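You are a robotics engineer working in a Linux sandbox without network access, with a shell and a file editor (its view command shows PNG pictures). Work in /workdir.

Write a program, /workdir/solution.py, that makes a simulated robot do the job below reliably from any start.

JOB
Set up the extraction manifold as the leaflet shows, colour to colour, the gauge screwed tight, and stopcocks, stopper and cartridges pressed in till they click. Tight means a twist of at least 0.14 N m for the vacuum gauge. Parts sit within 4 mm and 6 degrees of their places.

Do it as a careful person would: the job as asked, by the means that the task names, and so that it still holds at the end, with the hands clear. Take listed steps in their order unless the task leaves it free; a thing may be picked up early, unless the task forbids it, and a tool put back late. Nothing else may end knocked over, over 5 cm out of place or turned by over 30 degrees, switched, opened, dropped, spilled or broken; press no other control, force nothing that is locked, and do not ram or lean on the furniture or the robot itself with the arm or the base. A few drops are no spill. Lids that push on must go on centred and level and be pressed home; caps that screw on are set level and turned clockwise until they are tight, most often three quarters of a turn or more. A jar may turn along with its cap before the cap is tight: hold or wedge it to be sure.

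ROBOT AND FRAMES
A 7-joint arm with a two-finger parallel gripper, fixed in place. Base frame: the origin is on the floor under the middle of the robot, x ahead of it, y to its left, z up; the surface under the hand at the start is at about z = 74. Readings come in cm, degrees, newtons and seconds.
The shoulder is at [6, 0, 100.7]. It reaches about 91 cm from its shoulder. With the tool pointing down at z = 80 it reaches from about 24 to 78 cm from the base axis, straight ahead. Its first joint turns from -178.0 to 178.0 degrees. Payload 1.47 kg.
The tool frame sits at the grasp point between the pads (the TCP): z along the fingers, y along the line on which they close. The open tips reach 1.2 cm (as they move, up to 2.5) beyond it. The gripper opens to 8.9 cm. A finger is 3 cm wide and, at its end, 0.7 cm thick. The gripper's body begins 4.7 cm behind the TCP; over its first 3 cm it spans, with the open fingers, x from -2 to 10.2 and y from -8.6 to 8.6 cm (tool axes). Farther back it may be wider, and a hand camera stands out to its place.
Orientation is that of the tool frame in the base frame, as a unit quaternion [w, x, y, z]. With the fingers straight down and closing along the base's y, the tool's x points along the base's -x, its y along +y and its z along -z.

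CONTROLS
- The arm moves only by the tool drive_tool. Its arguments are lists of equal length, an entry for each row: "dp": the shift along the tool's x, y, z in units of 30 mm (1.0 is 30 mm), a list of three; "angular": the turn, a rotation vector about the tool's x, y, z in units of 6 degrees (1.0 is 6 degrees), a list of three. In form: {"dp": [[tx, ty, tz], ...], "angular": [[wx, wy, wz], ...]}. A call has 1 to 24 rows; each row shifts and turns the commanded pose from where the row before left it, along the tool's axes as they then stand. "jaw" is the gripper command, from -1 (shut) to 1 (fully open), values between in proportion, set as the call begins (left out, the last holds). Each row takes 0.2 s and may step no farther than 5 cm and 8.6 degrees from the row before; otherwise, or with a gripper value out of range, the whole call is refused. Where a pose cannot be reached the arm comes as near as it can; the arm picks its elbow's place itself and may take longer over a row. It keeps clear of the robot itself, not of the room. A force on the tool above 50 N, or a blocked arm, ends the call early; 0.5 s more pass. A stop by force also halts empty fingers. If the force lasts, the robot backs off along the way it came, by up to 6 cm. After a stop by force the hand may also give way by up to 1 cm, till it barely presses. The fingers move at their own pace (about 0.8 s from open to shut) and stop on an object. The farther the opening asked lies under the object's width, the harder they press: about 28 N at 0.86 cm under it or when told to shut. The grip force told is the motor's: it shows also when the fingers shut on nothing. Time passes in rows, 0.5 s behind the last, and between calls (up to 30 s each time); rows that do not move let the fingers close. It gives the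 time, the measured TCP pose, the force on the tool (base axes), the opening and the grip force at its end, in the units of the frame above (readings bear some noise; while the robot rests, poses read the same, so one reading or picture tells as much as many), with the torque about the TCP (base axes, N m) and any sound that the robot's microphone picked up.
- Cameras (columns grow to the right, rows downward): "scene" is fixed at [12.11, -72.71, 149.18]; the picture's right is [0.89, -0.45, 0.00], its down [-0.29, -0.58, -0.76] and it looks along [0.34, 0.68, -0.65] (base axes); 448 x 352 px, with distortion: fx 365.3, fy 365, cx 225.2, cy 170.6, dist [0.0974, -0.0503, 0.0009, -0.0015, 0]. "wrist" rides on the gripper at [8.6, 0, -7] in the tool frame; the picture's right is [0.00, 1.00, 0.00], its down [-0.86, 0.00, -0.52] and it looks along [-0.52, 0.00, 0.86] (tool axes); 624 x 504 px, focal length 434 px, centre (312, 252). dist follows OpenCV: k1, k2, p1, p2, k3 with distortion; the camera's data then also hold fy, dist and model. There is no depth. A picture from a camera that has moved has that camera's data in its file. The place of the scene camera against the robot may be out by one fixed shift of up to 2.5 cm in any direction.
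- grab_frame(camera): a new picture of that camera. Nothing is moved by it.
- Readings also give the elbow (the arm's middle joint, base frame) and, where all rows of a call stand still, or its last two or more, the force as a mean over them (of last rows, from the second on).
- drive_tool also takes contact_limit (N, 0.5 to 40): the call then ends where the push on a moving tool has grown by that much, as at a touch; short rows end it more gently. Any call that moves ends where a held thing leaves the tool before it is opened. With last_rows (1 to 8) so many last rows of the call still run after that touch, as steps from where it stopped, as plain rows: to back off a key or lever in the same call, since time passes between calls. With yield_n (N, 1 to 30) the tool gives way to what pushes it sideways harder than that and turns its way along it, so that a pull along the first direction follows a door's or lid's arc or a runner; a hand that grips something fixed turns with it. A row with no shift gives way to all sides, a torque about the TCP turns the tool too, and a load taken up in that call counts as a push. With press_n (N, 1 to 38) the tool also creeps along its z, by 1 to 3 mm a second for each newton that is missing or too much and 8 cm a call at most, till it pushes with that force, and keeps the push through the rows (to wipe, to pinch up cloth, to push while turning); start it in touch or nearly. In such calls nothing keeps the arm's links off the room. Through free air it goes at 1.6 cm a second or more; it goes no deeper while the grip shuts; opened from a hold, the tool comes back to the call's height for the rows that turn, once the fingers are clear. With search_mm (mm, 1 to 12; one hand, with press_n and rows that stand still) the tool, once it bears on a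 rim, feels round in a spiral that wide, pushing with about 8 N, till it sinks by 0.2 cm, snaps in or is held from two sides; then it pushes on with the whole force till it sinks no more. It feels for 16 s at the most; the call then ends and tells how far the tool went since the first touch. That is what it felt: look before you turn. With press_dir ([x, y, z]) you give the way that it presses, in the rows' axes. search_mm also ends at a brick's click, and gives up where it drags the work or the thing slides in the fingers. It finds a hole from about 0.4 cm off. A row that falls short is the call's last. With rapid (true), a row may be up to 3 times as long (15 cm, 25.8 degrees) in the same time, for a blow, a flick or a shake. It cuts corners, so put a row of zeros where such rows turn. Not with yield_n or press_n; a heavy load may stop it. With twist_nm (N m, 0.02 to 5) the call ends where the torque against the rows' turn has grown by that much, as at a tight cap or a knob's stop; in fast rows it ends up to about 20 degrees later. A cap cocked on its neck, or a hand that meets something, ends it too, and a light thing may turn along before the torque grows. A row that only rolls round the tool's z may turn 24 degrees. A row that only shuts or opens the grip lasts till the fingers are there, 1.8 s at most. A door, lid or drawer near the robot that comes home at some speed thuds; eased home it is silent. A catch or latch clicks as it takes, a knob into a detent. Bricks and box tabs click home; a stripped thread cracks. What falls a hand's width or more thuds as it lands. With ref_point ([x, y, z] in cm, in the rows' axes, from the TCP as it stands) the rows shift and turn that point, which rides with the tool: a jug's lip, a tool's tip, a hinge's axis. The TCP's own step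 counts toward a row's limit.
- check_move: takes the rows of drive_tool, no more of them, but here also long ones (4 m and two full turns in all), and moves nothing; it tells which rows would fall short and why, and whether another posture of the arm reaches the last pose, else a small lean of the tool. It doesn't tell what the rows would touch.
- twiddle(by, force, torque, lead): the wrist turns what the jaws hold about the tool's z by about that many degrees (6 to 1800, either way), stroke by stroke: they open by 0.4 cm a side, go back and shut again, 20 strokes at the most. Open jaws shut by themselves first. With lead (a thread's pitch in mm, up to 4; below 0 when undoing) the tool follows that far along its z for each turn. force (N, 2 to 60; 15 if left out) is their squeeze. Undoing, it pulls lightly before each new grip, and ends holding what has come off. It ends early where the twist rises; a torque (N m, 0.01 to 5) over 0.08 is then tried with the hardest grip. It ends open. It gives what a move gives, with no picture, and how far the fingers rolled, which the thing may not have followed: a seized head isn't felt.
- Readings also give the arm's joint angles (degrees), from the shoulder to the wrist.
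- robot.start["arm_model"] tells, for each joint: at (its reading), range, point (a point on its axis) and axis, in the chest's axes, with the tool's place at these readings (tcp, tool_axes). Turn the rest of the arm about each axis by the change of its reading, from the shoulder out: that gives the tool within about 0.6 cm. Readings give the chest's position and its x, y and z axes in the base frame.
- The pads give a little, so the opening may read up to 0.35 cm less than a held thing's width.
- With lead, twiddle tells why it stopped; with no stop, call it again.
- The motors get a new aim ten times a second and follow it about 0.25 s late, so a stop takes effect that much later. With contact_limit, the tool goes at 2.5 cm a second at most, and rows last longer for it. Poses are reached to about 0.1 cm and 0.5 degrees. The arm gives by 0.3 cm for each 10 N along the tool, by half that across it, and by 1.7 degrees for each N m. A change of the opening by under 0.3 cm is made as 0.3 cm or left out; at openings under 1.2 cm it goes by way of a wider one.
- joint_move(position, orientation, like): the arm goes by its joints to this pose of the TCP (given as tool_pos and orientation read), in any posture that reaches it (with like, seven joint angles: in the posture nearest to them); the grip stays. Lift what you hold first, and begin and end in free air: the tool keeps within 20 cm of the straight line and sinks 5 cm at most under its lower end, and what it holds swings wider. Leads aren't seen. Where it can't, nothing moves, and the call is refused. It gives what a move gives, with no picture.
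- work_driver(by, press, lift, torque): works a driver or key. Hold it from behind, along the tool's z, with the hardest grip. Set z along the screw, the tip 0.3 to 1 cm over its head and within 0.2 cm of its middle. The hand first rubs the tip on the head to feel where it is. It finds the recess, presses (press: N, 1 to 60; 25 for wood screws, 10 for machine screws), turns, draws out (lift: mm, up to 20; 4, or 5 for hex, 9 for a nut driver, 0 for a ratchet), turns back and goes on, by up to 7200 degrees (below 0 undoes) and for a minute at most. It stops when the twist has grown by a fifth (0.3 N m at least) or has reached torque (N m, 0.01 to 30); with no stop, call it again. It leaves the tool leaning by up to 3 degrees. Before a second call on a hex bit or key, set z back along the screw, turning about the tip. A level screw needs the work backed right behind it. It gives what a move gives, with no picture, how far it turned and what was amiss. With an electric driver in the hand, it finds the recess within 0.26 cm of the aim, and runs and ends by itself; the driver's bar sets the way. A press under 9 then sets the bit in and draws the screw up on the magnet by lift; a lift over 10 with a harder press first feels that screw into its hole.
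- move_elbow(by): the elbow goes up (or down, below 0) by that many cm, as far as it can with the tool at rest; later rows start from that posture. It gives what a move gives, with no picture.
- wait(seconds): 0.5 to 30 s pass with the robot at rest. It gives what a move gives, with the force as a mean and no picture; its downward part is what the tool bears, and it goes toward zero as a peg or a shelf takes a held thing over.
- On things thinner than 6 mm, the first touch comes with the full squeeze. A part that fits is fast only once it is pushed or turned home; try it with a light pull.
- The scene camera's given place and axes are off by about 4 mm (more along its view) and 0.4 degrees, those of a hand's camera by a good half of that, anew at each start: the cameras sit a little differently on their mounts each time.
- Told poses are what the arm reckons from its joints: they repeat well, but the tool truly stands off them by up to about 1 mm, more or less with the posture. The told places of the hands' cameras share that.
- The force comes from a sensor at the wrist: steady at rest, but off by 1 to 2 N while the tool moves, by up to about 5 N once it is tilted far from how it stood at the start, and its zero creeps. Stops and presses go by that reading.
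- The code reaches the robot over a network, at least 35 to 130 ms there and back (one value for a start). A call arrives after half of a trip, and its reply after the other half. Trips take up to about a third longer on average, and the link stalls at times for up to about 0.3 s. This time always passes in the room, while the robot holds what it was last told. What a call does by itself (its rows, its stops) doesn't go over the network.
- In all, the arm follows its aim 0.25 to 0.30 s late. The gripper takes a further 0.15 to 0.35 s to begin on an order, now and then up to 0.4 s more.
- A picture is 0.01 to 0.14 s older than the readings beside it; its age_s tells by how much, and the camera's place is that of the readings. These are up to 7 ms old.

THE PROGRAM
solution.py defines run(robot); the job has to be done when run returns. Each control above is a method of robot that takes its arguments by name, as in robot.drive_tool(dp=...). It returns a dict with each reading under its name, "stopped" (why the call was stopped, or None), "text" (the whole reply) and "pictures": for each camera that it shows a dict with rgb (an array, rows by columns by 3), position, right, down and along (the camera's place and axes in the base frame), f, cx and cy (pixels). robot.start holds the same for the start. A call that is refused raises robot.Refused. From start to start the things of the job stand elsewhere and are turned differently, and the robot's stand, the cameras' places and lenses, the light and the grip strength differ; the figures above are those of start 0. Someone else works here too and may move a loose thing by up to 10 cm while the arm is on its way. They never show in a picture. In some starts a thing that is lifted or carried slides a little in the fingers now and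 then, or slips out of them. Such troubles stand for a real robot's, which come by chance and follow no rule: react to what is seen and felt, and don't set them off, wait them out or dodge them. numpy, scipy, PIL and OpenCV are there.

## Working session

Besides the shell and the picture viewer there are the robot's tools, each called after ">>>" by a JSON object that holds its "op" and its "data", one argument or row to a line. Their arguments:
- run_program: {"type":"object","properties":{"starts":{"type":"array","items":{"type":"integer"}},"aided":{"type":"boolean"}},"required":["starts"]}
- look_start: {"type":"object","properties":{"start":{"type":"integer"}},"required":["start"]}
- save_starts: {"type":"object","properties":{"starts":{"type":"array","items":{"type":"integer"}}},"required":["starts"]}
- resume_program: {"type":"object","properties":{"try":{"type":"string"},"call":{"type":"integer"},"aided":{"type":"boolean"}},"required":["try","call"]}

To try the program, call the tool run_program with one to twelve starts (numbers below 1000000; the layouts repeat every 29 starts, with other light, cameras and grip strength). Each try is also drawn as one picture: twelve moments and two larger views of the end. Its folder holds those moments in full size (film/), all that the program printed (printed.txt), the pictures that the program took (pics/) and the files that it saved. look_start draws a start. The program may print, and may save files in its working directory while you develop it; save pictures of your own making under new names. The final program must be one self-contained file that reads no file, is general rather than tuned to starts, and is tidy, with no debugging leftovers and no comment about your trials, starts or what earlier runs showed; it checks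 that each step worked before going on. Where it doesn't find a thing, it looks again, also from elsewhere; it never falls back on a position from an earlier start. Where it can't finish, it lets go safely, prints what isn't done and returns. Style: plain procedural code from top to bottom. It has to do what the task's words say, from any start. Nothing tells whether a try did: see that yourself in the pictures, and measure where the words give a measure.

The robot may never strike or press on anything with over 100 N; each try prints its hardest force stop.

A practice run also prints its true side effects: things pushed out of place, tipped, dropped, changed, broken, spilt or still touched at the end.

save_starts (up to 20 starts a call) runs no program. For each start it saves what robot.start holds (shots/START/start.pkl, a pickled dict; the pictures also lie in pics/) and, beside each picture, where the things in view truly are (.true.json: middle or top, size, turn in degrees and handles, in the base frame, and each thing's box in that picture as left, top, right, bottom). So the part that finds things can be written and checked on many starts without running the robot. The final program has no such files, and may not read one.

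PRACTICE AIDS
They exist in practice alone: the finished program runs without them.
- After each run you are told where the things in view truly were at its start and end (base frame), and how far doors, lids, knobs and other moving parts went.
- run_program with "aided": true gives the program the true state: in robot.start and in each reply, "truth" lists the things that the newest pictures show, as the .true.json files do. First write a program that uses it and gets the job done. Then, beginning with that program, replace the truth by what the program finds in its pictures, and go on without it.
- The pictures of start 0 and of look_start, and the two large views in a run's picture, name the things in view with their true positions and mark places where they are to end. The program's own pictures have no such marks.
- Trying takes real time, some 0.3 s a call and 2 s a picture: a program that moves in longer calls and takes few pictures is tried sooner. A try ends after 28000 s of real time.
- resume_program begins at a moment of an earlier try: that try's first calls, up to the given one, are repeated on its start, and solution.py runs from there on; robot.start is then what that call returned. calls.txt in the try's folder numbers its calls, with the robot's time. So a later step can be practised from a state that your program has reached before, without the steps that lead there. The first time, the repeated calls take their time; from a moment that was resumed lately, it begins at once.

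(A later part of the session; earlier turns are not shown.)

```bash
cd /workdir && cut -c1-220 solution.py
```

```text
import numpy as np, cv2, pickle, json
from scipy.spatial.transform import Rotation as Rot
def unit(v):
    v=np.asarray(v,float); return v/np.linalg.norm(v)
def q2R(q): return Rot.from_quat([q[1],q[2],q[3],q[0]]).as_matrix()
def R2q(R):
    q=Rot.from_matrix(R).as_quat(); return [q[3],q[0],q[1],q[2]]
def rz(a): return Rot.from_euler('z',a,degrees=True).as_matrix()
def ry(a): return Rot.from_euler('y',a,degrees=True).as_matrix()
def rx(a): return Rot.from_euler('x',a,degrees=True).as_matrix()
DOWN=np.diag([-1.,1,-1])
def toolR(yaw,pitch=0,roll=0):
    # pitch>0: fingers lean forward (away from camera side)
    return rz(yaw)@ry(-pitch)@rx(roll)@DOWN
S={}
def pose(): return np.array(S['r']['tool_pos']), q2R(S['r']['orientation'])
def rows(p0,R0,p1,R1,step=4.5,astep=8.0):
    rv=Rot.from_matrix(R0.T@R1).as_rotvec()
    n=int(max(1,np.ceil(np.linalg.norm(p1-p0)/step),np.ceil(np.degrees(np.linalg.norm(rv))/astep)))
    dp=[];an=[];R=R0
    for i in range(n):
        dp.append((R.T@(p1-p0)/n/3).tolist()); an.append((np.degrees(rv)/n/6).tolist())
        R=R@Rot.from_rotvec(rv/n).as_matrix()
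    return dp,an
def go(p,R,step=4.5,astep=8.0,**kw):
    p0,R0=pose()
    dp,an=rows(p0,R0,np.array(p,float),R,step,astep)
    for i in range(0,len(dp),24):
        S['r']=S['robot'].drive_tool(dp=dp[i:i+24],angular=an[i:i+24],**kw)
        if S['r']['stopped']: print('STOP',S['r']['stopped']); break
    return S['r']
def snap(name,cam='wrist'):
    r=S['robot'].grab_frame(camera=cam)
    pickle.dump({k:v for k,v in r.items()},open(name+'.pkl','wb'))
    cv2.imwrite(name+'.png',r['pictures'][cam]['rgb'][:,:,::-1])
    return r
CAM=np.array([8.6,0,-7]); ALONG=unit([-0.518,0,0.8554])
def lookpose(target,dist,yaw,pitch=-31.2):
    R=toolR(yaw,pitch)
    c=np.array(target,float)-dist*(R@ALONG)
    return c-R@CAM,R
ARM={}
def arm_setup(start):
    m=start['arm_model']; c=np.array(start['chest position'])
    ARM.update(at=np.radians(m['at']),lim=np.radians(m['range']),pt=np.array(m['point'])+c,ax=np.array([unit(a) for a in m['axis']]),tcp=np.array(m['tcp'])+c,R=np.array(m['tool_axes']).T)
    ARM['K']=np.array([[[0,-a[2],a[1]],[a[2],0,-a[0]],[-a[1],a[0],0]] for a in ARM['ax']]); ARM['K2']=ARM['K']@ARM['K']
def fk(q):
    d=q-ARM['at']
    E=np.eye(3)+np.sin(d)[:,None,None]*ARM['K']+(1-np.cos(d))[:,None,None]*ARM['K2']
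    R=np.eye(3);t=np.zeros(3);P=np.empty((7,3));A=np.empty((7,3))
    for i in range(7):
        P[i]=R@ARM['pt'][i]+t;A[i]=R@ARM['ax'][i]
        R=R@E[i];t=P[i]-R@ARM['pt'][i]
    return R@ARM['tcp']+t,R@ARM['R'],P,A
def ik(p,R,q0,it=60,pull=0.3):
    q=q0.copy();lo=ARM['lim'][:,0]+0.05;hi=ARM['lim'][:,1]-0.05
    for k in range(it):
        t,Rt,P,A=fk(q)
        e=np.r_[(p-t)/30,cv2.Rodrigues(R@Rt.T)[0].ravel()]
        J=np.vstack([np.cross(A,t-P).T/30,A.T])
        Ji=J.T@np.linalg.inv(J@J.T+1e-4*np.eye(6))
        z=np.zeros(7);z[2]=-pull*q[2] if k<it-15 else 0
        dq=Ji@e+z-Ji@(J@z)
        if np.abs(dq).max()<1e-3: break
        q=np.clip(q+dq*min(1,0.4/np.abs(dq).max()),lo,hi)
    t,Rt,P,A=fk(q)
    return q,np.linalg.norm(p-t)+30*np.linalg.norm(cv2.Rodrigues(R@Rt.T)[0])
def posture(p,R):
    az=np.arctan2(p[1],p[0]-6);best=None
    for j7 in (0,2,-2):
        q,e=ik(p,R,np.array([az,0.1,0,1.4,0,1.3,j7]))
        c=e*10+abs(q[2])+0.3*abs(q[4])+0.2*abs(q[6])
        if best is None or c<best[0]: best=(c,q,e)
    return best[1],best[2]
def jmove(p,R):
    q,e=posture(np.array(p,float),R)
    try:
        S['r']=S['robot'].joint_move(position=[float(x) for x in p],orientation=[float(x) for x in R2q(R)],like=np.degrees(q).tolist())
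    except S['robot'].Refused as ex:
        print('refused',ex,np.degrees(q).round(),e); return None
    r=S['r']; t=fk(np.radians(r['joint angles']))[0]

    return r
def jaw(g):
    S['r']=S['robot'].drive_tool(dp=[[0,0,0]],angular=[[0,0,0]],jaw=float(g/8.9*2-1)); return S['r']
def snap(name,cam='wrist'):
    r=S['robot'].grab_frame(camera=cam)
    r['state']=S['r']
    pickle.dump({k:v for k,v in r.items()},open(name+'.pkl','wb'))
    cv2.imwrite(name+'.png',r['pictures'][cam]['rgb'][:,:,::-1])
    return r
def still(t=0.5):
    S['r']=S['robot'].wait(seconds=t); return S['r']
Z3=[[0,0,0]]
def show(tag,r=None):
    r=r or S['r']
    extra={k:v for k,v in r.items() if k not in ('text','t','tool_pos','orientation','ft_force','ft_torque','finger_gap','grip_force','joint angles','elbow',"joints allow a turn about the tool's z of",'chest position','c
    print(tag,'t',r['t'],r['tool_pos'],'F',r['ft_force'],'T',r['ft_torque'],'gap',r['finger_gap'],r['grip_force'],(r['stopped'] or '')[:40],{k:v for k,v in extra.items() if not k.startswith('stopped') and k!='mean force'
def line(p,R,step=2.5,astep=6,rest=2,**kw):
    p0,R0=pose(); dp,an=rows(p0,R0,np.array(p,float),R,step,astep); dp+=Z3*rest; an+=Z3*rest
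    for i in range(0,len(dp),24):
        S['r']=S['robot'].drive_tool(dp=dp[i:i+24],angular=an[i:i+24],**kw)
        if S['r']['stopped']: break
    return S['r']
def err(p,R):
    p0,R0=pose(); return (p0-p).round(2),np.degrees(Rot.from_matrix(R0@R.T).as_rotvec()).round(2)
def exact(p,R,tag=''):
    p=np.array(p,float)
    for k in range(3):
        line(p,R); e=err(p,R)
        if np.abs(e[0]).max()<0.035 and np.abs(e[1]).max()<0.25: break
def down(d,limit=2.5,step=0.05,tag='down'):
    p,R=pose(); line(p-[0,0,d],R,step=step,rest=0,contact_limit=limit); show(tag)
def up(d,**kw):
    p,R=pose(); line(p+[0,0,d],R,**kw)
def hop(p,R,h=100):
    p0,R0=pose()
    if p0[2]<h-1: line([p0[0],p0[1],h],R0,rest=0)
    jmove([p[0],p[1],max(h,p[2])],R)
    line(p,R)
def dirv(a): return np.array([np.cos(np.radians(a)),np.sin(np.radians(a)),0])
def run(robot):
    S['robot']=robot; S['r']=robot.start; arm_setup(pickle.loads(START))
    jaw(3); R=toolR(149+90-180+180); R=toolR(239); c=np.array([57.7,47.1,80.6])
    hop(c+[0,0,5],R,92); exact(c+[0,0,1.3],R); jaw(0); show('grip'); up(2); snap('l_in')
    R=toolR(180); t=np.array([57.1,17.6,0])
    hop(t+[0,0,81.9+12.6+1],R,99); snap('l_over'); exact(t+[0,0,81.9+12.6+.3],R); down(1.2,3); down(2.4,4,0.1); down(1.2,4); still(); show('set'); jaw(2.6); up(8); snap('l_done')
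    # name, body middle, tip direction, top end from middle, length, radius
    parts=[('yel',np.array([36.8,-9.0,74.6])+0.2*dirv(41),-49,1.9,3.85,0.6,-5.5),('stp',np.array([33.75,1.0,74.6]),-31,1.2,2.65,0.6,8.5),('red',np.array([39.9,-37.4,74.9]),130,3.7,7.4,0.8,-5.5)]
    for n,c,a,top,L,r,o in parts:
        if n=='stp': c=np.array(STP)
        jaw(3.4); R=toolR(a if n=='red' else a+180)
        hop([c[0],c[1],82],R,97); snap(n+'_pre'); exact([c[0],c[1],76.62],R); jaw(0); show(n+' grip'); up(3); snap(n+'_in')
        s=np.array([55.,42,74+r]); b=60
        R=toolR(b if n=='red' else b+180); hop([s[0],s[1],77.5],R,97); down(1.2,2.5); jaw(3.4); up(6); snap(n+'_staged')
        lat={'yel':-0.17,'stp':0,'red':0}[n]
        R=toolR(b+180,-60); apex=s-dirv(b)*(top-(0.45 if n!='red' else 2.2))-[0,0,r]+lat*dirv(b+90)*-1
        p=apex-R@[-1.6,0,2.5]; jaw(2.6)
        hop(p+[0,0,3],R,90); snap(n+'_pre2'); exact(p+[0,0,0.3],R); down(1.0,2.5); p1,R1=pose(); print('apex',p1+R1@[-1.6,0,2.5]-apex)
        p1,R1=pose(); jaw(0); show('grip'); p2,R2=pose(); up(4); snap(n+'_in2')
        tip=R1.T@(s+dirv(b)*(L-top)+lat*dirv(b+90)*-1-p1); tip[1]=0
        R=toolR(110,30); h=np.array([51.085,-16.956,75.6]) if n!='red' else np.array([62.596,-18.56,77.53])
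        hop(h-R@tip+[0,0,1.5],R,100); snap(n+'_overh'); exact(h-R@tip+[0,0,0.2],R)
        if n=='red': down(2.4,2.5,0.1)
        down(1.2,2.5); p1,R1=pose(); print('tip',p1+R1@tip-h); snap(n+'_inh'); jaw(2.6); up(5); snap(n+'_stand')
        dep=0.75 if n!='red' else 3.0
        R=toolR({'yel':200,'stp':180,'red':150}[n]); g=0.7 if n=='yel' else 1.2 if n=='stp' else 1.5
        p=h+[0,0,L-dep-g+2.5]; jaw(3 if n=='red' else 2.4); hop(p+[0,0,4],R,88); snap(n+'_pre3'); exact(p,R); jaw(0); show('grip'); up(5); snap(n+'_in3')
        R=toolR(180 if n!='red' else 90); port=np.array([57.1,17.6-o,89.0+(3.1 if n=='red' else 0)]); p=port+[0,0,L-g+2.5]
        hop(p+[0,0,1.5],R,105); snap(n+'_overp'); exact(p+[0,0,0.3],R); down(1.2,2.5); snap(n+'_inp')
        for k in range(2):
            p1,R1=pose(); S['r']=robot.drive_tool(dp=Z3*10,angular=Z3*10,press_n=12+12*k); show('press')
        jaw(2.0 if n!='red' else 3); up(6); snap(n+'_done')

START=b'\x80\x04\x95\xef\x06\x00\x00\x00\x00\x00\x00}\x94(\x8c\x07stopped\x94N\x8c\x04text\x94X`\x01\x00\x00t: 0.0\ntool_pos: [37.46, 11.43, 106.34]\norientation: [0.0, 0.0, 1.0, 0.0]\nft_force: [0.0, 0.0, 0.0]\nft_torqu
STP=[35.407508389728264, 0.28722783685779163, 74.6]
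```

>>> {"op": "resume_program", "data": {
  "try": "005_start0",
  "call": 188
}}

```text
start 0: the program ran to its end; ended at 729 s after 218 calls; force stops 12, the hardest at 77 N; side effects: spe cart stand was pushed out of place; picture: runs/006_start0/film.png
truly, at the start (base frame, cm): collection rack middle [51.0, 44.6, 79.6], turned -91.0 degrees; manifold lid middle [71.1, 50.6, 77.3], turned -31.0 degrees; red collection tube middle [39.2, 45.8, 79.5], turned -95.0 degrees; yellow collection tube middle [40.1, 55.9, 79.5], turned -95.0 degrees; green collection tube middle [38.9, 42.4, 79.5], turned -95.0 degrees; blue collection tube middle [39.8, 52.5, 79.5], turned -95.0 degrees; purple collection tube middle [39.5, 49.2, 79.5], turned -95.0 degrees; red stopcock middle [82.5, -18.0, 74.7], turned 9.0 degrees; red extraction cartridge middle [39.9, -37.4, 74.9], turned 130.0 degrees; yellow stopcock middle [36.8, -9.0, 74.5], turned -139.0 degrees; yellow extraction cartridge middle [71.7, 12.3, 74.9], turned -1.0 degrees; green stopcock middle [42.4, -6.8, 74.5], turned -6.0 degrees; green extraction cartridge middle [42.2, 7.0, 74.9], turned -167.0 degrees; blue stopcock middle [65.6, -2.2, 74.5], turned -133.0 degrees; blue extraction cartridge middle [47.9, 15.3, 74.9], turned 104.0 degrees; purple stopcock middle [73.5, -2.4, 74.5], turned -120.0 degrees
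truly, at the end (base frame, cm): collection rack middle [58.9, -17.4, 80.4], turned -109.0 degrees; manifold lid middle [61.3, -16.4, 87.3], turned -120.0 degrees; yellow collection tube middle [40.1, 55.9, 79.5], turned -95.0 degrees; purple collection tube middle [39.5, 49.2, 79.5], turned -95.0 degrees; red stopcock middle [82.7, -18.0, 74.7], turned 9.0 degrees; red extraction cartridge middle [78.3, -15.6, 74.9], turned -141.0 degrees; yellow stopcock middle [38.1, 30.3, 74.5], turned 68.0 degrees; yellow extraction cartridge middle [71.7, 12.3, 74.9], turned -1.0 degrees; green stopcock middle [42.4, -6.8, 74.5], turned -6.0 degrees; green extraction cartridge middle [42.2, 7.0, 74.9], turned -167.0 degrees; blue extraction cartridge middle [46.8, 15.0, 74.9], turned -169.0 degrees; purple extraction cartridge middle [51.0, -0.5, 74.9], turned 107.0 degrees; blanking stopper middle [49.2, 16.6, 74.6], turned 78.0 degrees; vacuum gauge middle [53.3, -33.8, 83.3], turned -87.0 degrees; collection tube stand middle [39.5, 49.2, 76.0], turned -95.0 degrees; leaflet middle [91.4, 12.7, 87.3], turned -94.0 degrees
moved [-31.  23.  -0.  81.  18.  99.  37.] 8.654395678661245e-06
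down t 580.7 [51.82, -18.72, 78.45] F [-0.1, -0.7, 0.2] T [0.07, 0.0, -0.02] gap 0.0 22.4 stopped in row 24: the force on the tool {'stops so far': '3, the hardest at 62 N'}
tip [ 0.05713713  0.11206671 -0.69674   ]
grip t 594.8 [51.07, -16.94, 78.78] F [-0.3, -0.3, 0.2] T [0.04, -0.04, 0.0] gap 0.0 22.8  {'stops so far': '3, the hardest at 62 N'}
down t 614.0 [57.12, 9.06, 92.06] F [0.0, -0.1, -0.1] T [0.01, -0.01, 0.0] gap 0.0 22.5  {'stops so far': '3, the hardest at 62 N'}
press t 616.8 [57.2, 9.08, 91.95] F [-5.5, -1.6, 12.6] T [-0.03, 0.04, 0.0] gap 0.0 22.7  {'stops so far': '3, the hardest at 62 N'}
press t 619.4 [57.2, 9.09, 91.94] F [-11.3, -2.7, 24.0] T [-0.02, 0.15, 0.0] gap 0.0 23.1  {'stops so far': '3, the hardest at 62 N'}
red grip t 636.3 [39.89, -37.39, 76.62] F [-0.4, -0.3, -0.1] T [0.03, -0.07, 0.0] gap 1.55 28.0  {'stops so far': '3, the hardest at 62 N'}
down t 651.8 [55.07, 41.96, 76.61] F [-0.1, -0.1, 0.5] T [0.05, -0.04, 0.0] gap 1.55 27.4 stopped in row 23: the force on the tool {'stops so far': '3, the hardest at 62 N'}
down t 672.3 [53.54, 39.45, 76.55] F [1.4, 0.3, 1.2] T [-0.12, 0.16, 0.13] gap 2.55 0.1 stopped in row 12: the force on the tool {'stops so far': '3, the hardest at 62 N'}
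apex [-0.02171946 -0.06494064 -0.0824178 ]
grip t 673.8 [53.54, 39.44, 76.56] F [1.1, 0.0, 1.1] T [-0.12, 0.16, 0.14] gap 1.88 28.0  {'stops so far': '3, the hardest at 62 N'}
refused it found no way there; nothing moved [-33.  57.  17.  28.   8. 116.  52.] 1.808943121062912
down t 688.7 [63.87, -8.08, 93.88] F [1.1, -1.0, 0.9] T [-0.01, 0.02, 0.01] gap 1.45 28.1 stopped in row 4: the force on the tool  {'stops so far': '7, the hardest at 69 N'}
down t 690.4 [63.79, -8.1, 93.89] F [1.3, -1.1, 0.8] T [0.01, 0.01, 0.02] gap 1.45 27.8 stopped in row 5: the force on the tool  {'stops so far': '7, the hardest at 69 N'}
tip [ 2.38811646 12.65364115  9.96528258]
grip t 703.0 [65.38, -14.97, 90.51] F [0.9, 1.3, 5.3] T [0.1, 0.03, -0.01] gap 0.0 20.7  {'stops so far': '12, the hardest at 77 N'}
down t 720.1 [57.16, 23.13, 99.58] F [-0.2, -0.5, -0.2] T [0.07, -0.02, 0.01] gap 0.0 20.4  {'stops so far': '12, the hardest at 77 N'}
press t 722.9 [57.14, 23.16, 94.5] F [0.0, -0.4, 0.2] T [0.06, 0.0, 0.0] gap 0.0 20.6  {'stops so far': '12, the hardest at 77 N'}
press t 725.5 [57.17, 23.15, 88.45] F [-0.3, -0.4, 0.0] T [0.06, -0.04, 0.01] gap 0.0 20.4  {'stops so far': '12, the hardest at 77 N'}
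```

View /workdir/start0/pics/000_scene.png

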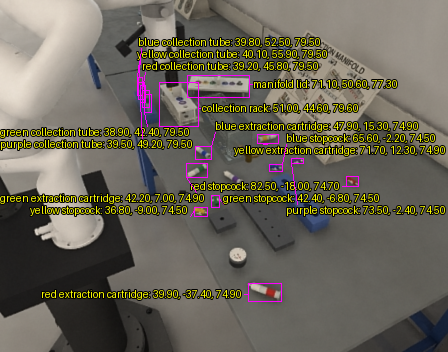

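```bash
cd /workdir && cut -c1-260 runs/006_start0/printed.txt; ls runs/006_start0
```

```text
grip t 398.0 [57.7, 47.03, 81.96] F [-0.8, -0.6, -0.3] T [0.04, -0.15, -0.02] gap 1.2 28.3  {'stops so far': '1, the hardest at 50 N'}
down t 410.0 [57.05, 17.58, 94.77] F [-3.2, 0.7, -1.7] T [-0.03, 0.06, -0.06] gap 1.2 27.7 stopped in row 5: the force on the tool  {'stops so far': '1, the hardest at 50 N'}
down t 411.3 [57.1, 17.56, 94.78] F [-3.3, 0.1, -1.9] T [-0.04, 0.05, -0.01] gap 1.2 28.0 stopped in row 3: the force on the tool  {'stops so far': '1, the hardest at 50 N'}
down t 412.5 [57.08, 17.53, 94.75] F [-3.2, 0.3, -2.3] T [0.05, 0.08, -0.02] gap 1.2 27.3 stopped in row 3: the force on the tool  {'stops so far': '1, the hardest at 50 N'}
set t 413.6 [57.1, 17.53, 94.76] F [-4.4, -1.1, -1.5] T [0.0, 0.13, 0.04] gap 1.2 27.9  {'stops so far': '1, the hardest at 50 N'}
yel grip t 426.8 [36.97, -8.85, 76.59] F [-0.4, -0.2, 0.1] T [0.03, -0.07, 0.0] gap 2.05 27.7  {'stops so far': '1, the hardest at 50 N'}
down t 442.4 [54.96, 42.11, 76.57] F [-0.4, -0.1, 0.7] T [0.03, -0.04, -0.01] gap 2.05 27.6 stopped in row 23: the force on the tool {'stops so far': '1, the hardest at 50 N'}
refused it found no way there; nothing moved [ 24.  30.  -0. 124. -52. -41.  24.] 1.504149067743796e-05
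down t 458.0 [53.44, 39.65, 76.57] F [0.7, 0.4, 1.7] T [-0.17, 0.1, 0.03] gap 2.6 0.0 stopped in row 11: the force on the tool {'stops so far': '2, the hardest at 62 N'}
apex [-0.00735176 -0.00423169 -0.06937953]
grip t 459.6 [53.45, 39.64, 76.57] F [0.8, 0.4, 0.9] T [-0.17, 0.13, 0.06] gap 1.2 28.1  {'stops so far': '2, the hardest at 62 N'}
down t 477.5 [51.74, -18.81, 79.69] F [-0.2, -0.9, 0.4] T [0.11, -0.02, -0.04] gap 1.2 27.9 stopped in row 24: the force on the tool {'stops so far': '2, the hardest at 62 N'}
tip [-0.00134068 -0.01639815 -0.68284903]
grip t 490.9 [51.11, -16.95, 80.53] F [-0.5, -0.2, 0.0] T [0.01, -0.1, -0.01] gap 1.15 28.1  {'stops so far': '2, the hardest at 62 N'}
down t 507.2 [57.09, 23.07, 93.93] F [-0.2, 0.0, 0.4] T [0.0, -0.04, 0.0] gap 1.15 27.9 stopped in row 24: the force on the tool {'stops so far': '2, the hardest at 62 N'}
press t 509.9 [57.24, 23.18, 93.91] F [-1.8, 0.0, 10.7] T [-0.03, -0.05, 0.0] gap 1.15 28.2  {'stops so far': '2, the hardest at 62 N'}
press t 512.6 [57.39, 23.29, 93.65] F [-4.4, -1.5, 23.0] T [-0.12, 0.06, -0.02] gap 1.15 27.6  {'stops so far': '2, the hardest at 62 N'}
stp grip t 527.6 [35.4, 0.27, 76.61] F [-0.3, -0.2, 0.3] T [0.03, -0.04, 0.0] gap 1.25 28.2  {'stops so far': '2, the hardest at 62 N'}
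down t 541.0 [55.0, 41.86, 76.61] F [-0.4, -0.2, 0.3] T [0.02, -0.06, 0.01] gap 1.25 28.2 stopped in row 20: the force on the tool {'stops so far': '2, the hardest at 62 N'}
down t 559.0 [53.99, 40.14, 76.56] F [1.1, 0.8, 1.7] T [-0.2, 0.14, 0.07] gap 2.6 0.1 stopped in row 13: the force on the tool {'stops so far': '2, the hardest at 62 N'}
apex [ 0.04580069 -0.00249341 -0.06436212]
grip t 560.4 [53.97, 40.14, 76.55] F [1.1, 0.4, 1.1] T [-0.17, 0.15, 0.08] gap 1.2 27.8  {'stops so far': '2, the hardest at 62 N'}
refused it found no way there; nothing moved [-31.  23.  -0.  81.  18.  99.  37.] 8.654395678661245e-06
down t 580.7 [51.82, -18.72, 78.45] F [-0.1, -0.7, 0.2] T [0.07, 0.0, -0.02] gap 0.0 22.4 stopped in row 24: the force on the tool {'stops so far': '3, the hardest at 62 N'}
tip [ 0.05713713  0.11206671 -0.69674   ]
grip t 594.8 [51.07, -16.94, 78.78] F [-0.3, -0.3, 0.2] T [0.04, -0.04, 0.0] gap 0.0 22.8  {'stops so far': '3, the hardest at 62 N'}
down t 614.0 [57.12, 9.06, 92.06] F [0.0, -0.1, -0.1] T [0.01, -0.01, 0.0] gap 0.0 22.5  {'stops so far': '3, the hardest at 62 N'}
press t 616.8 [57.2, 9.08, 91.95] F [-5.5, -1.6, 12.6] T [-0.03, 0.04, 0.0] gap 0.0 22.7  {'stops so far': '3, the hardest at 62 N'}
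press t 619.4 [57.2, 9.09, 91.94] F [-11.3, -2.7, 24.0] T [-0.02, 0.15, 0.0] gap 0.0 23.1  {'stops so far': '3, the hardest at 62 N'}
red grip t 636.3 [39.89, -37.39, 76.62] F [-0.4, -0.3, -0.1] T [0.03, -0.07, 0.0] gap 1.55 28.0  {'stops so far': '3, the hardest at 62 N'}
down t 651.8 [55.07, 41.96, 76.61] F [-0.1, -0.1, 0.5] T [0.05, -0.04, 0.0] gap 1.55 27.4 stopped in row 23: the force on the tool {'stops so far': '3, the hardest at 62 N'}
down t 672.3 [53.54, 39.45, 76.55] F [1.4, 0.3, 1.2] T [-0.12, 0.16, 0.13] gap 2.55 0.1 stopped in row 12: the force on the tool {'stops so far': '3, the hardest at 62 N'}
apex [-0.02171946 -0.06494064 -0.0824178 ]
grip t 673.8 [53.54, 39.44, 76.56] F [1.1, 0.0, 1.1] T [-0.12, 0.16, 0.14] gap 1.88 28.0  {'stops so far': '3, the hardest at 62 N'}
refused it found no way there; nothing moved [-33.  57.  17.  28.   8. 116.  52.] 1.808943121062912
down t 688.7 [63.87, -8.08, 93.88] F [1.1, -1.0, 0.9] T [-0.01, 0.02, 0.01] gap 1.45 28.1 stopped in row 4: the force on the tool  {'stops so far': '7, the hardest at 69 N'}
down t 690.4 [63.79, -8.1, 93.89] F [1.3, -1.1, 0.8] T [0.01, 0.01, 0.02] gap 1.45 27.8 stopped in row 5: the force on the tool  {'stops so far': '7, the hardest at 69 N'}
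tip [ 2.38811646 12.65364115  9.96528258]
grip t 703.0 [65.38, -14.97, 90.51] F [0.9, 1.3, 5.3] T [0.1, 0.03, -0.01] gap 0.0 20.7  {'stops so far': '12, the hardest at 77 N'}
down t 720.1 [57.16, 23.13, 99.58] F [-0.2, -0.5, -0.2] T [0.07, -0.02, 0.01] gap 0.0 20.4  {'stops so far': '12, the hardest at 77 N'}
press t 722.9 [57.14, 23.16, 94.5] F [0.0, -0.4, 0.2] T [0.06, 0.0, 0.0] gap 0.0 20.6  {'stops so far': '12, the hardest at 77 N'}
press t 725.5 [57.17, 23.15, 88.45] F [-0.3, -0.4, 0.0] T [0.06, -0.04, 0.01] gap 0.0 20.4  {'stops so far': '12, the hardest at 77 N'}
calls.txt
film
film.png
l_done.pkl
l_done.png
l_in.pkl
l_in.png
l_over.pkl
l_over.png
pics
printed.txt
red_done.pkl
red_done.png
red_in.pkl
red_in.png
red_in2.pkl
red_in2.png
red_in3.pkl
red_in3.png
red_inh.pkl
red_inh.png
red_inp.pkl
red_inp.png
red_overh.pkl
red_overh.png
red_overp.pkl
red_overp.png
red_pre.pkl
red_pre.png
red_pre2.pkl
red_pre2.png
red_pre3.pkl
red_pre3.png
red_staged.pkl
red_staged.png
red_stand.pkl
red_stand.png
solution.py
stp_done.pkl
stp_done.png
stp_in.pkl
stp_in.png
stp_in2.pkl
stp_in2.png
stp_in3.pkl
stp_in3.png
stp_inh.pkl
stp_inh.png
stp_inp.pkl
stp_inp.png
stp_overh.pkl
stp_overh.png
stp_overp.pkl
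stp_overp.png
stp_pre.pkl
stp_pre.png
stp_pre2.pkl
stp_pre2.png
stp_pre3.pkl
stp_pre3.png
stp_staged.pkl
stp_staged.png
stp_stand.pkl
stp_stand.png
yel_done.pkl
yel_done.png
yel_in.pkl
yel_in.png
yel_in2.pkl
yel_in2.png
yel_in3.pkl
yel_in3.png
yel_inh.pkl
yel_inh.png
yel_inp.pkl
yel_inp.png
yel_overh.pkl
yel_overh.png
yel_overp.pkl
yel_overp.png
yel_pre.pkl
yel_pre.png
yel_pre2.pkl
yel_pre2.png
yel_pre3.pkl
yel_pre3.png
yel_staged.pkl
yel_staged.png
yel_stand.pkl
yel_stand.png
```

View /workdir/runs/006_start0/film.png

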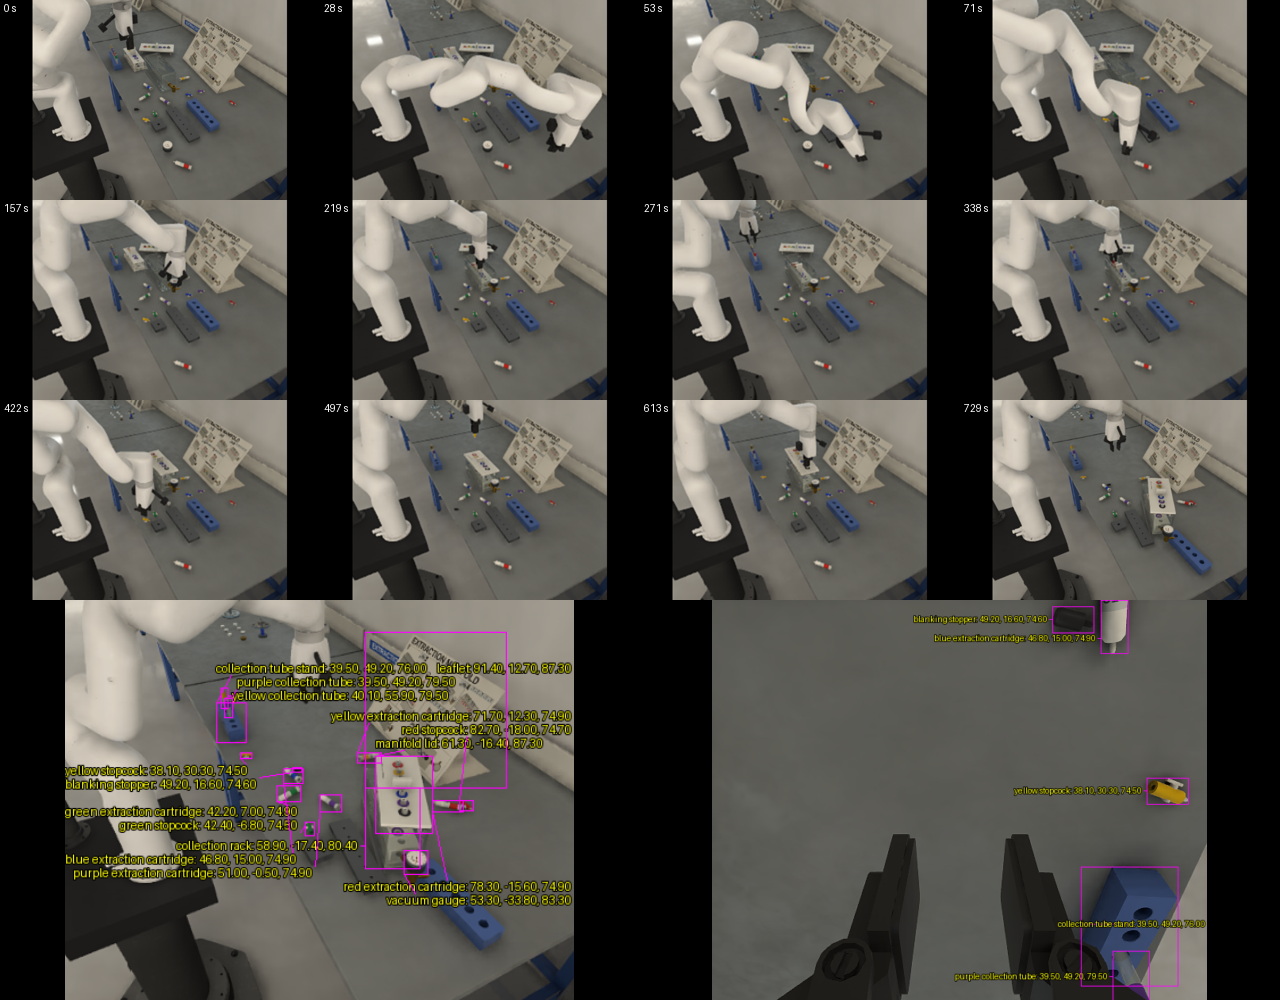

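```bash
cd /workdir/runs/006_start0 && python ../../dev/mont.py /workdir/v/a.png 4 0.6 l_over.png l_done.png yel_pre.png yel_in.png yel_staged.png yel_pre2.png yel_in2.png yel_overh.png yel_inh.png yel_stand.png yel_pre3.png yel_in3.png yel_overp.png yel_inp.png yel_done.png stp_in2.png; cat ../../dev/mont.py; sed -n 1,400p calls.txt | cut -c1-200 | sed -n '186,280p'
```

```text
import sys,cv2,numpy as np
out=sys.argv[1]; cols=int(sys.argv[2]); sc=float(sys.argv[3]); fs=sys.argv[4:]
rot='--rot' in fs
fs=[f for f in fs if f!='--rot']
ims=[]
for f in fs:
    im=cv2.imread(f)
    if rot: im=im[::-1,::-1].copy()
    im=cv2.resize(im,None,fx=sc,fy=sc,interpolation=cv2.INTER_CUBIC if sc>=1 else cv2.INTER_AREA)
    cv2.putText(im,f.split('/')[-1],(4,16),0,0.5,(0,255,255),1)
    ims.append(im)
h=max(i.shape[0] for i in ims); w=max(i.shape[1] for i in ims)
ims=[cv2.copyMakeBorder(i,0,h-i.shape[0],0,w-i.shape[1],0) for i in ims]
while len(ims)%cols: ims.append(ims[0]*0)
cv2.imwrite(out,np.vstack([np.hstack(ims[i:i+cols]) for i in range(0,len(ims),cols)]))
186 384.4 s joint_move
187 386.4 s drive_tool
188 386.5 s grab_frame
189 387.8 s drive_tool
190 389.0 s drive_tool
191 391.0 s joint_move
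192 392.6 s drive_tool
193 394.1 s drive_tool
194 395.3 s drive_tool
195 396.6 s drive_tool
196 398.0 s drive_tool
197 399.2 s drive_tool
198 399.3 s grab_frame
199 401.0 s drive_tool
200 403.2 s joint_move
201 404.6 s drive_tool
202 404.7 s grab_frame
203 406.0 s drive_tool
204 407.2 s drive_tool
205 408.5 s drive_tool
206 410.0 s drive_tool
207 411.3 s drive_tool
208 412.5 s drive_tool
209 413.6 s wait
210 414.8 s drive_tool
211 416.7 s drive_tool
212 416.8 s grab_frame
213 418.1 s drive_tool
214 420.1 s joint_move
215 422.3 s drive_tool
216 422.4 s grab_frame
217 424.1 s drive_tool
218 425.3 s drive_tool
219 426.8 s drive_tool
220 428.2 s drive_tool
221 428.3 s grab_frame
222 430.4 s drive_tool
223 433.6 s joint_move
224 437.1 s drive_tool
225 442.4 s drive_tool
226 443.6 s drive_tool
227 445.3 s drive_tool
228 445.4 s grab_frame
229 446.6 s drive_tool
230 447.9 s drive_tool
231 450.9 s drive_tool
232 450.9 s grab_frame
233 452.6 s drive_tool
234 453.9 s drive_tool
235 455.1 s drive_tool
236 458.0 s drive_tool
237 459.6 s drive_tool
238 461.0 s drive_tool
239 461.1 s grab_frame
240 463.4 s drive_tool
241 467.8 s joint_move
242 470.5 s drive_tool
243 470.6 s grab_frame
244 471.9 s drive_tool
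245 477.5 s drive_tool
246 477.6 s grab_frame
247 478.9 s drive_tool
248 480.4 s drive_tool
249 480.4 s grab_frame
250 481.9 s drive_tool
251 482.9 s drive_tool
252 485.2 s joint_move
253 486.6 s drive_tool
254 486.7 s grab_frame
255 488.2 s drive_tool
256 489.5 s drive_tool
257 490.9 s drive_tool
258 492.4 s drive_tool
259 492.5 s grab_frame
260 494.7 s drive_tool
261 497.0 s joint_move
262 498.8 s drive_tool
263 498.9 s grab_frame
264 500.2 s drive_tool
265 501.5 s drive_tool
266 507.2 s drive_tool
267 507.3 s grab_frame
268 509.9 s drive_tool
269 512.6 s drive_tool
270 514.4 s drive_tool
271 516.0 s drive_tool
272 516.1 s grab_frame
273 517.6 s drive_tool
274 519.5 s joint_move
275 521.9 s drive_tool
276 522.0 s grab_frame
277 523.7 s drive_tool
278 524.9 s drive_tool
279 526.2 s drive_tool
280 527.6 s drive_tool
```

View /workdir/v/a.png

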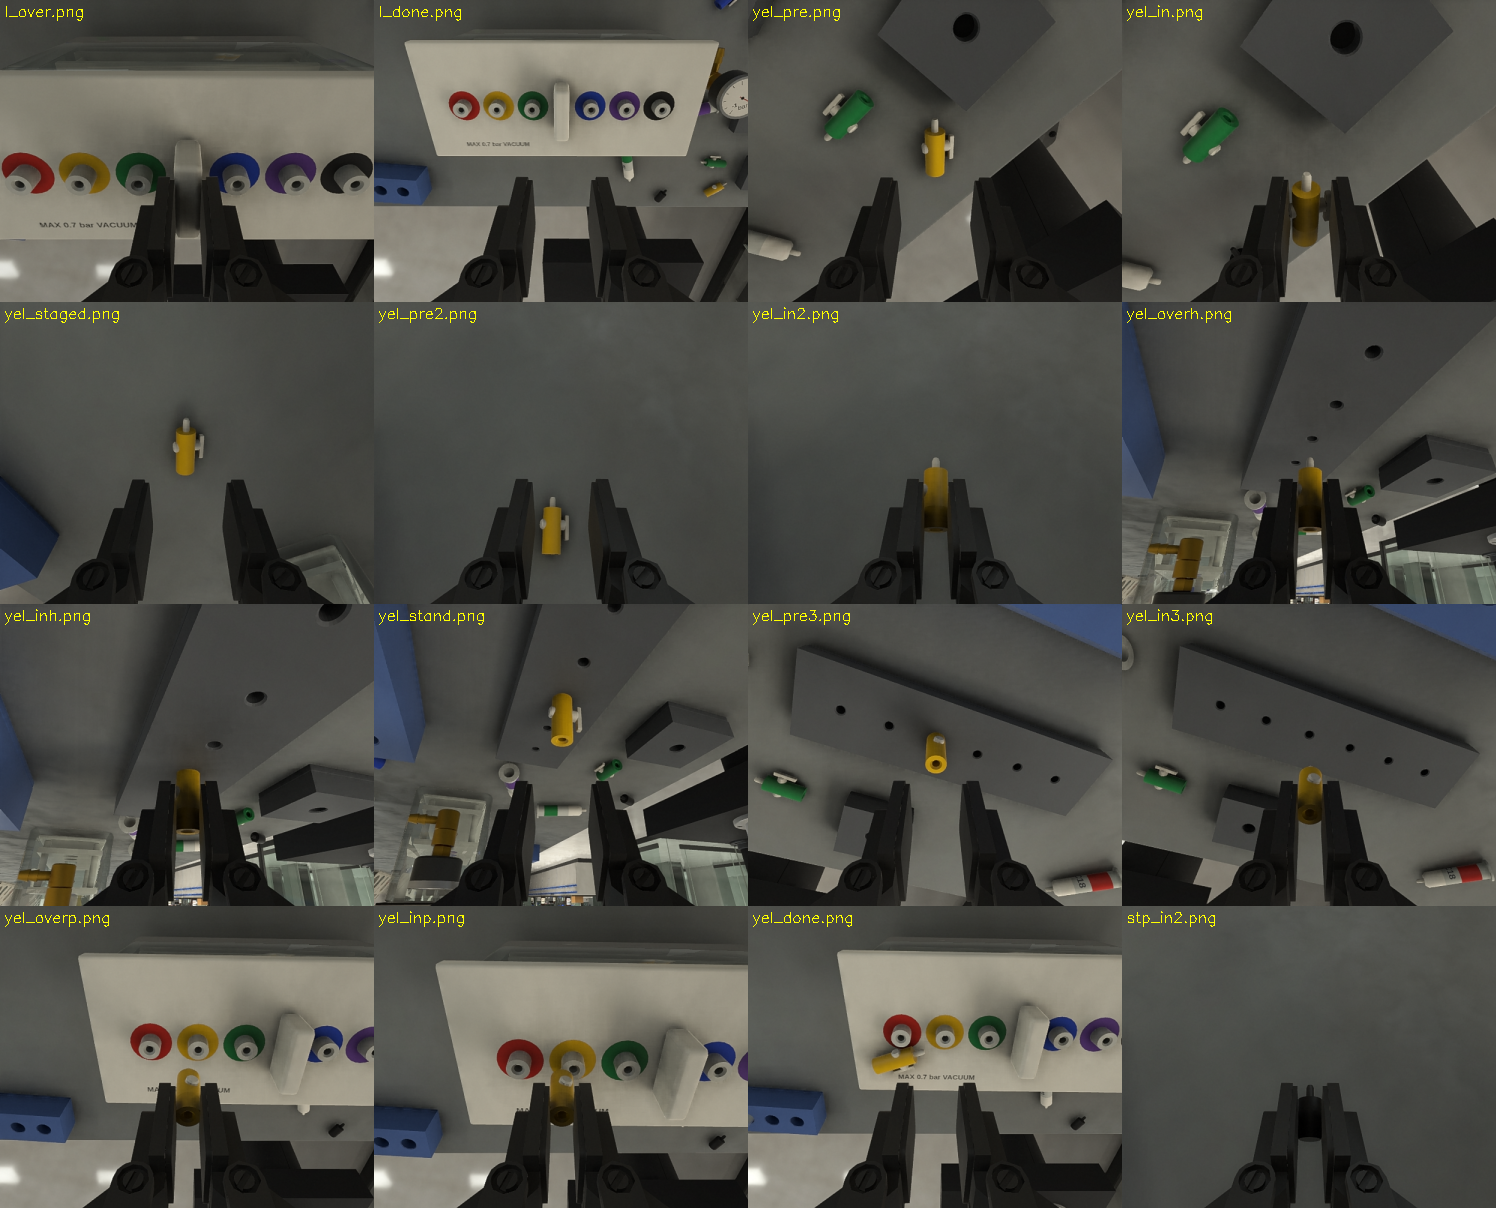

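```bash
cd /workdir && cat dev/geo.py dev/cal1.py dev/m2.py
```

```text
import numpy as np, cv2, pickle, glob
from scipy.spatial.transform import Rotation as Rot
from scipy.optimize import least_squares
from scipy.ndimage import map_coordinates
def load(f):
    r=pickle.load(open(f,'rb')); p=r['pictures']['wrist']
    R=np.array([p['right'],p['down'],p['along']]).T; u,_,vt=np.linalg.svd(R); 
    return dict(rgb=p['rgb'],c=np.array(p['position']),R=u@vt,f=p['f'],state=r.get('state'),name=f.split('/')[-1][:-4])
def corr(v,d): return v['c']+v['R']@d[:3], v['R']@Rot.from_rotvec(d[3:6]).as_matrix()
CC=np.array([311.5,251.5])
def proj(v,P,d=np.zeros(6)):
    c,R=corr(v,d); q=(np.asarray(P,float)-c)@R
    return q[...,:2]/q[...,2:]*v['f']+CC
def back(v,uv,z,d=np.zeros(6)):
    c,R=corr(v,d); uv=np.asarray(uv,float); r=np.concatenate([(uv-CC)/v['f'],np.ones(uv.shape[:-1]+(1,))],-1)@R.T
    return c+r*((z-c[2])/r[...,2:])
def tri(vs,uvs,d=np.zeros(6)):
    A=np.zeros((3,3));b=np.zeros(3)
    for v,uv in zip(vs,uvs):
        c,R=corr(v,d); r=R@np.r_[(np.array(uv)-CC)/v['f'],1]; r/=np.linalg.norm(r)
        M=np.eye(3)-np.outer(r,r);A+=M;b+=M@c
    return np.linalg.solve(A,b)
def circle(v,ch,P,r,w,sign,d=np.zeros(6),it=3):
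    P=np.array(P,float);a=np.linspace(0,2*np.pi,48,endpoint=False);U=np.c_[np.cos(a),np.sin(a),0*a]
    for k in range(it):
        s=np.linspace(-w,w,41);uv=proj(v,P+U[:,None]*(r+s)[None,:,None],d)
        g=map_coordinates(ch,[uv[...,1],uv[...,0]],order=3,mode='nearest')
        dg=np.gradient(g,axis=1)*sign; from scipy.ndimage import gaussian_filter1d as gf; dg=gf(dg,1.5,axis=1)
        i=dg[:,1:-1].argmax(1)+1;n=np.arange(48);y0,y1,y2=dg[n,i-1],dg[n,i],dg[n,i+1]
        e=s[i]+(s[1]-s[0])*np.clip(0.5*(y0-y2)/(y0-2*y1+y2-1e-9),-1,1)
        A=np.c_[U[:,:2],np.ones(48)];W=np.ones(48)
        for j in range(8):
            x=np.linalg.lstsq(A*W[:,None],e*W,rcond=None)[0];res=e-A@x;W=1/np.sqrt(1+(res/0.02)**2)
        P[:2]+=x[:2];r+=x[2];w=max(w*0.6,0.1)
    return P,r,np.median(abs(res))
def ortho(v,c,z,sx,sy,res,yaw=0,d=np.zeros(6)):
    u=np.arange(-sx/2,sx/2,res);w=np.arange(-sy/2,sy/2,res);U,W=np.meshgrid(u,-w);ca,sa=np.cos(np.radians(yaw)),np.sin(np.radians(yaw))
    P=np.stack([c[0]+U*ca-W*sa,c[1]+U*sa+W*ca,U*0+z],-1);uv=proj(v,P,d).astype(np.float32)
    return cv2.remap(v['rgb'],uv[...,0],uv[...,1],cv2.INTER_CUBIC)
def grid(im,sx,sy,res,step=1.0):
    im=im.copy();h,w=im.shape[:2]
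    for x in np.arange(-int(sx/2/step)*step,sx/2,step):
        c=int(round((x+sx/2)/res));cv2.line(im,(c,0),(c,8),(0,255,255),1);cv2.line(im,(c,h-8),(c,h),(0,255,255),1);cv2.putText(im,f'{x:g}',(c-6,20),0,0.35,(0,255,255),1)
        for y in np.arange(-int(sy/2/step)*step,sy/2,step):
            r=int(round((sy/2-y)/res));im[max(r-1,0):r+1,max(c-1,0):c+1]=(0,255,255)
    for y in np.arange(-int(sy/2/step)*step,sy/2,step):
        r=int(round((sy/2-y)/res));cv2.line(im,(0,r),(8,r),(0,255,255),1);cv2.putText(im,f'{y:g}',(10,r+4),0,0.35,(0,255,255),1)
    return im
def tile(ims,cols):
    h=max(i.shape[0] for i in ims); w=max(i.shape[1] for i in ims)
    ims=[cv2.copyMakeBorder(i,0,h-i.shape[0],0,w-i.shape[1],0) for i in ims]
    while len(ims)%cols: ims.append(ims[0]*0)
    return np.vstack([np.hstack(ims[i:i+cols]) for i in range(0,len(ims),cols)])
def save(im,n='a',g=1.0): cv2.imwrite(f'/workdir/v/{n}.png',np.clip(im[...,::-1]*g,0,255).astype(np.uint8))
def plane(v,c,ex,ey,sx,sy,res,d=np.zeros(6)):
    u=np.arange(-sx/2,sx/2,res);w=np.arange(-sy/2,sy/2,res);U,W=np.meshgrid(u,-w)
    P=np.array(c)+U[...,None]*np.array(ex)+W[...,None]*np.array(ey);uv=proj(v,P,d).astype(np.float32)
    return cv2.remap(v['rgb'],uv[...,0],uv[...,1],cv2.INTER_CUBIC)
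def axial(v,c,ax,sx,sy,res,d=np.zeros(6)):
    ax=np.array(ax,float);ax/=np.linalg.norm(ax);ey=np.cross(corr(v,d)[0]-np.array(c),ax);ey/=np.linalg.norm(ey)
    return grid(plane(v,c,ax,ey,sx,sy,res,d),sx,sy,res,0.5)
from geo import *
V={v['name']:v for v in map(load,[f for f in glob.glob('../runs/004_start0/*.pkl') if '/g_' not in f])}
k=1/1.05
def uv(x,y,col,row): return np.array([(x-655*col)*k,(y-529*row)*k])
h0=[uv(x,1303,1,2) for x in (867,916,965,1015,1064,1113)]; h1=[uv(x,y,2,2) for x,y in ((1624,1402),(1623,1367),(1623,1329),(1622,1286),(1621,1238),(1621,1184))]
pts={}
for i in range(6): pts[f's{i}']=(tri([V['hold0'],V['hold1']],[h0[i],h1[i]]),0.27,'g',1)
pts['gh']=(tri([V['hold0'],V['hold1']],[uv(943,1426,1,2),uv(1776,1355,2,2)]),0.55,'g',1)
for i,(a,b) in enumerate(zip((843,918,993,1067,1142),((1458,1411),(1447,1370),(1435,1323),(1421,1269),(1404,1208)))):
    pts[f'c{i}']=(tri([V['hold0'],V['hold1']],[uv(a,1113,1,2),uv(*b,2,2)]),0.85,'b',1)
for i,(a,b) in enumerate(zip(((180,250),(231,251),(283,253),(369,255),(421,257)),((472,784),(421,783),(370,782),(284,780),(232,779)))):
    pts[f'r{i}']=(tri([V['rack15'],V['rack18']],[uv(*a,0,0),uv(*b,0,1)]),1.35,'sat',-1)
pts['brass']=(tri([V['port11'],V['tank6']],[uv(1485,787,2,1),uv(980,137,1,0)]),0.5,'g',1)
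for n,p in pts.items(): print(n,p[0].round(2))
d=np.zeros(6)
for rep in range(3):
    obs=[]
    for vn,v in V.items():
        if vn.startswith('f_'): continue
        f=v['rgb'].astype(float);ch={'g':f.mean(2),'b':f[...,2],'sat':255-f.min(2)}
        for n,(P,r,c,s) in pts.items():
            if n[0]=='r' and not vn.startswith('rack'): continue
            u=proj(v,P,d);cc,R=corr(v,d);ray=(P-cc)/np.linalg.norm(P-cc)
            if not(30<u[0]<594 and 25<u[1]<(315 if abs(u[0]-312)>120 else 470)) or ray[2]>-0.6: continue
            Q,r2,e=circle(v,ch[c],P,r,0.35 if rep==0 else 0.2,s,d)
            if e<0.02 and abs(r2-r)<0.15 and np.linalg.norm(Q-P)<0.6: obs.append((vn,n,proj(v,Q,d),r2))
    names=list(pts)
    def res(x): return np.concatenate([proj(V[vn],x[6+3*names.index(n):][:3],x[:6])-u for vn,n,u,_ in obs]+[x[:3]/0.5*0.3,x[3:6]/0.01*0.3,(x[6:]-np.concatenate([pts[n][0] for n in names]))*0.01])
    o=least_squares(res,np.r_[d,np.concatenate([pts[n][0] for n in names])],loss='soft_l1',f_scale=0.7);d=o.x[:6]
    for i,n in enumerate(names): pts[n]=(o.x[6+3*i:9+3*i],)+pts[n][1:]
    print(len(obs),d[:3].round(3),np.degrees(d[3:]).round(3),np.median(abs(o.fun)))
r=o.fun[:2*len(obs)].reshape(-1,2)
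for vn in sorted(V):
    m=[i for i,ob in enumerate(obs) if ob[0]==vn]
    if m: print(vn,len(m),np.median(r[m],0).round(2),r[m].std(0).round(2))
for n in names: print(n,pts[n][0].round(3),np.round(np.median([ob[3] for ob in obs if ob[1]==n]),3),sum(ob[1]==n for ob in obs))
np.save('d0.npy',d)
v=V['hold0'];s=v['state'];q=s['orientation'];Rt=Rot.from_quat(q[1:]+q[:1]).as_matrix()
print(np.mean([ (Rot.from_quat(v['state']['orientation'][1:]+v['state']['orientation'][:1]).as_matrix().T@np.c_[v['R'],v['c']-v['state']['tool_pos']]) for v in V.values()],0).round(4))
from geo import *
d=np.load('d0.npy')
V={v['name']:v for v in map(load,[f for f in glob.glob('../runs/004_start0/*.pkl')+glob.glob('../runs/003_start0/*.pkl') if '/g_' not in f])}
def st(im):
    g=im.astype(float);m=np.median(g);return np.clip((g-m)*4+110,0,255).astype(np.uint8)
ims=[grid(st(ortho(V[n],[57.1,17.4],z,28,12,.03,90,d)),28,12,.03,1) for n,z in (('tank6',86.6),('tank',86.6),('tank8',74),('tank6',74))]
ims+=[grid(ortho(V[n],[71.1,50.6],z,28,12,.03,-31,d),28,12,.03,1) for n,z in (('lid21',77.6),('rack',77.6))]
save(tile(ims,2),'a')
# lid features
def u(x,y,c,r): return [(x-655*c)/1.05,(y-529*r)/1.05]
vs=[V['lid21'],V['rack'],V['rack17']]
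P=tri(vs,[u(1792,1334,2,2),[(1256-998)/1.6,(1005-806)/1.6],u(1898,60,2,0)],d);print('red port',P)
for v in vs: print(v['name'],circle(v,v['rgb'].mean(2).astype(float),P,0.25,0.15,1,d),circle(v,255-v['rgb'].min(2).astype(float),P-[0,0,1],1.25,0.4,-1,d))
print('corner',tri([V['lid21'],V['rack15'],V['rack17']],[u(1887,1241,2,2),u(186,119,0,0),u(1766,103,2,0)],d))
ims=[grid(plane(V['tubes28'],[39.5,49.2,79.5],[0.087,0.996,0],[0,0,1],20,12,.022,d),20,12,.022,1),grid(plane(V['lid21'],np.array([71.1,50.6,77.5]),[np.cos(-.541),np.sin(-.541),0],[0,0,1],20,8,.022,d),20,8,.022,1)]
save(tile(ims,2),'b',1.3)
```

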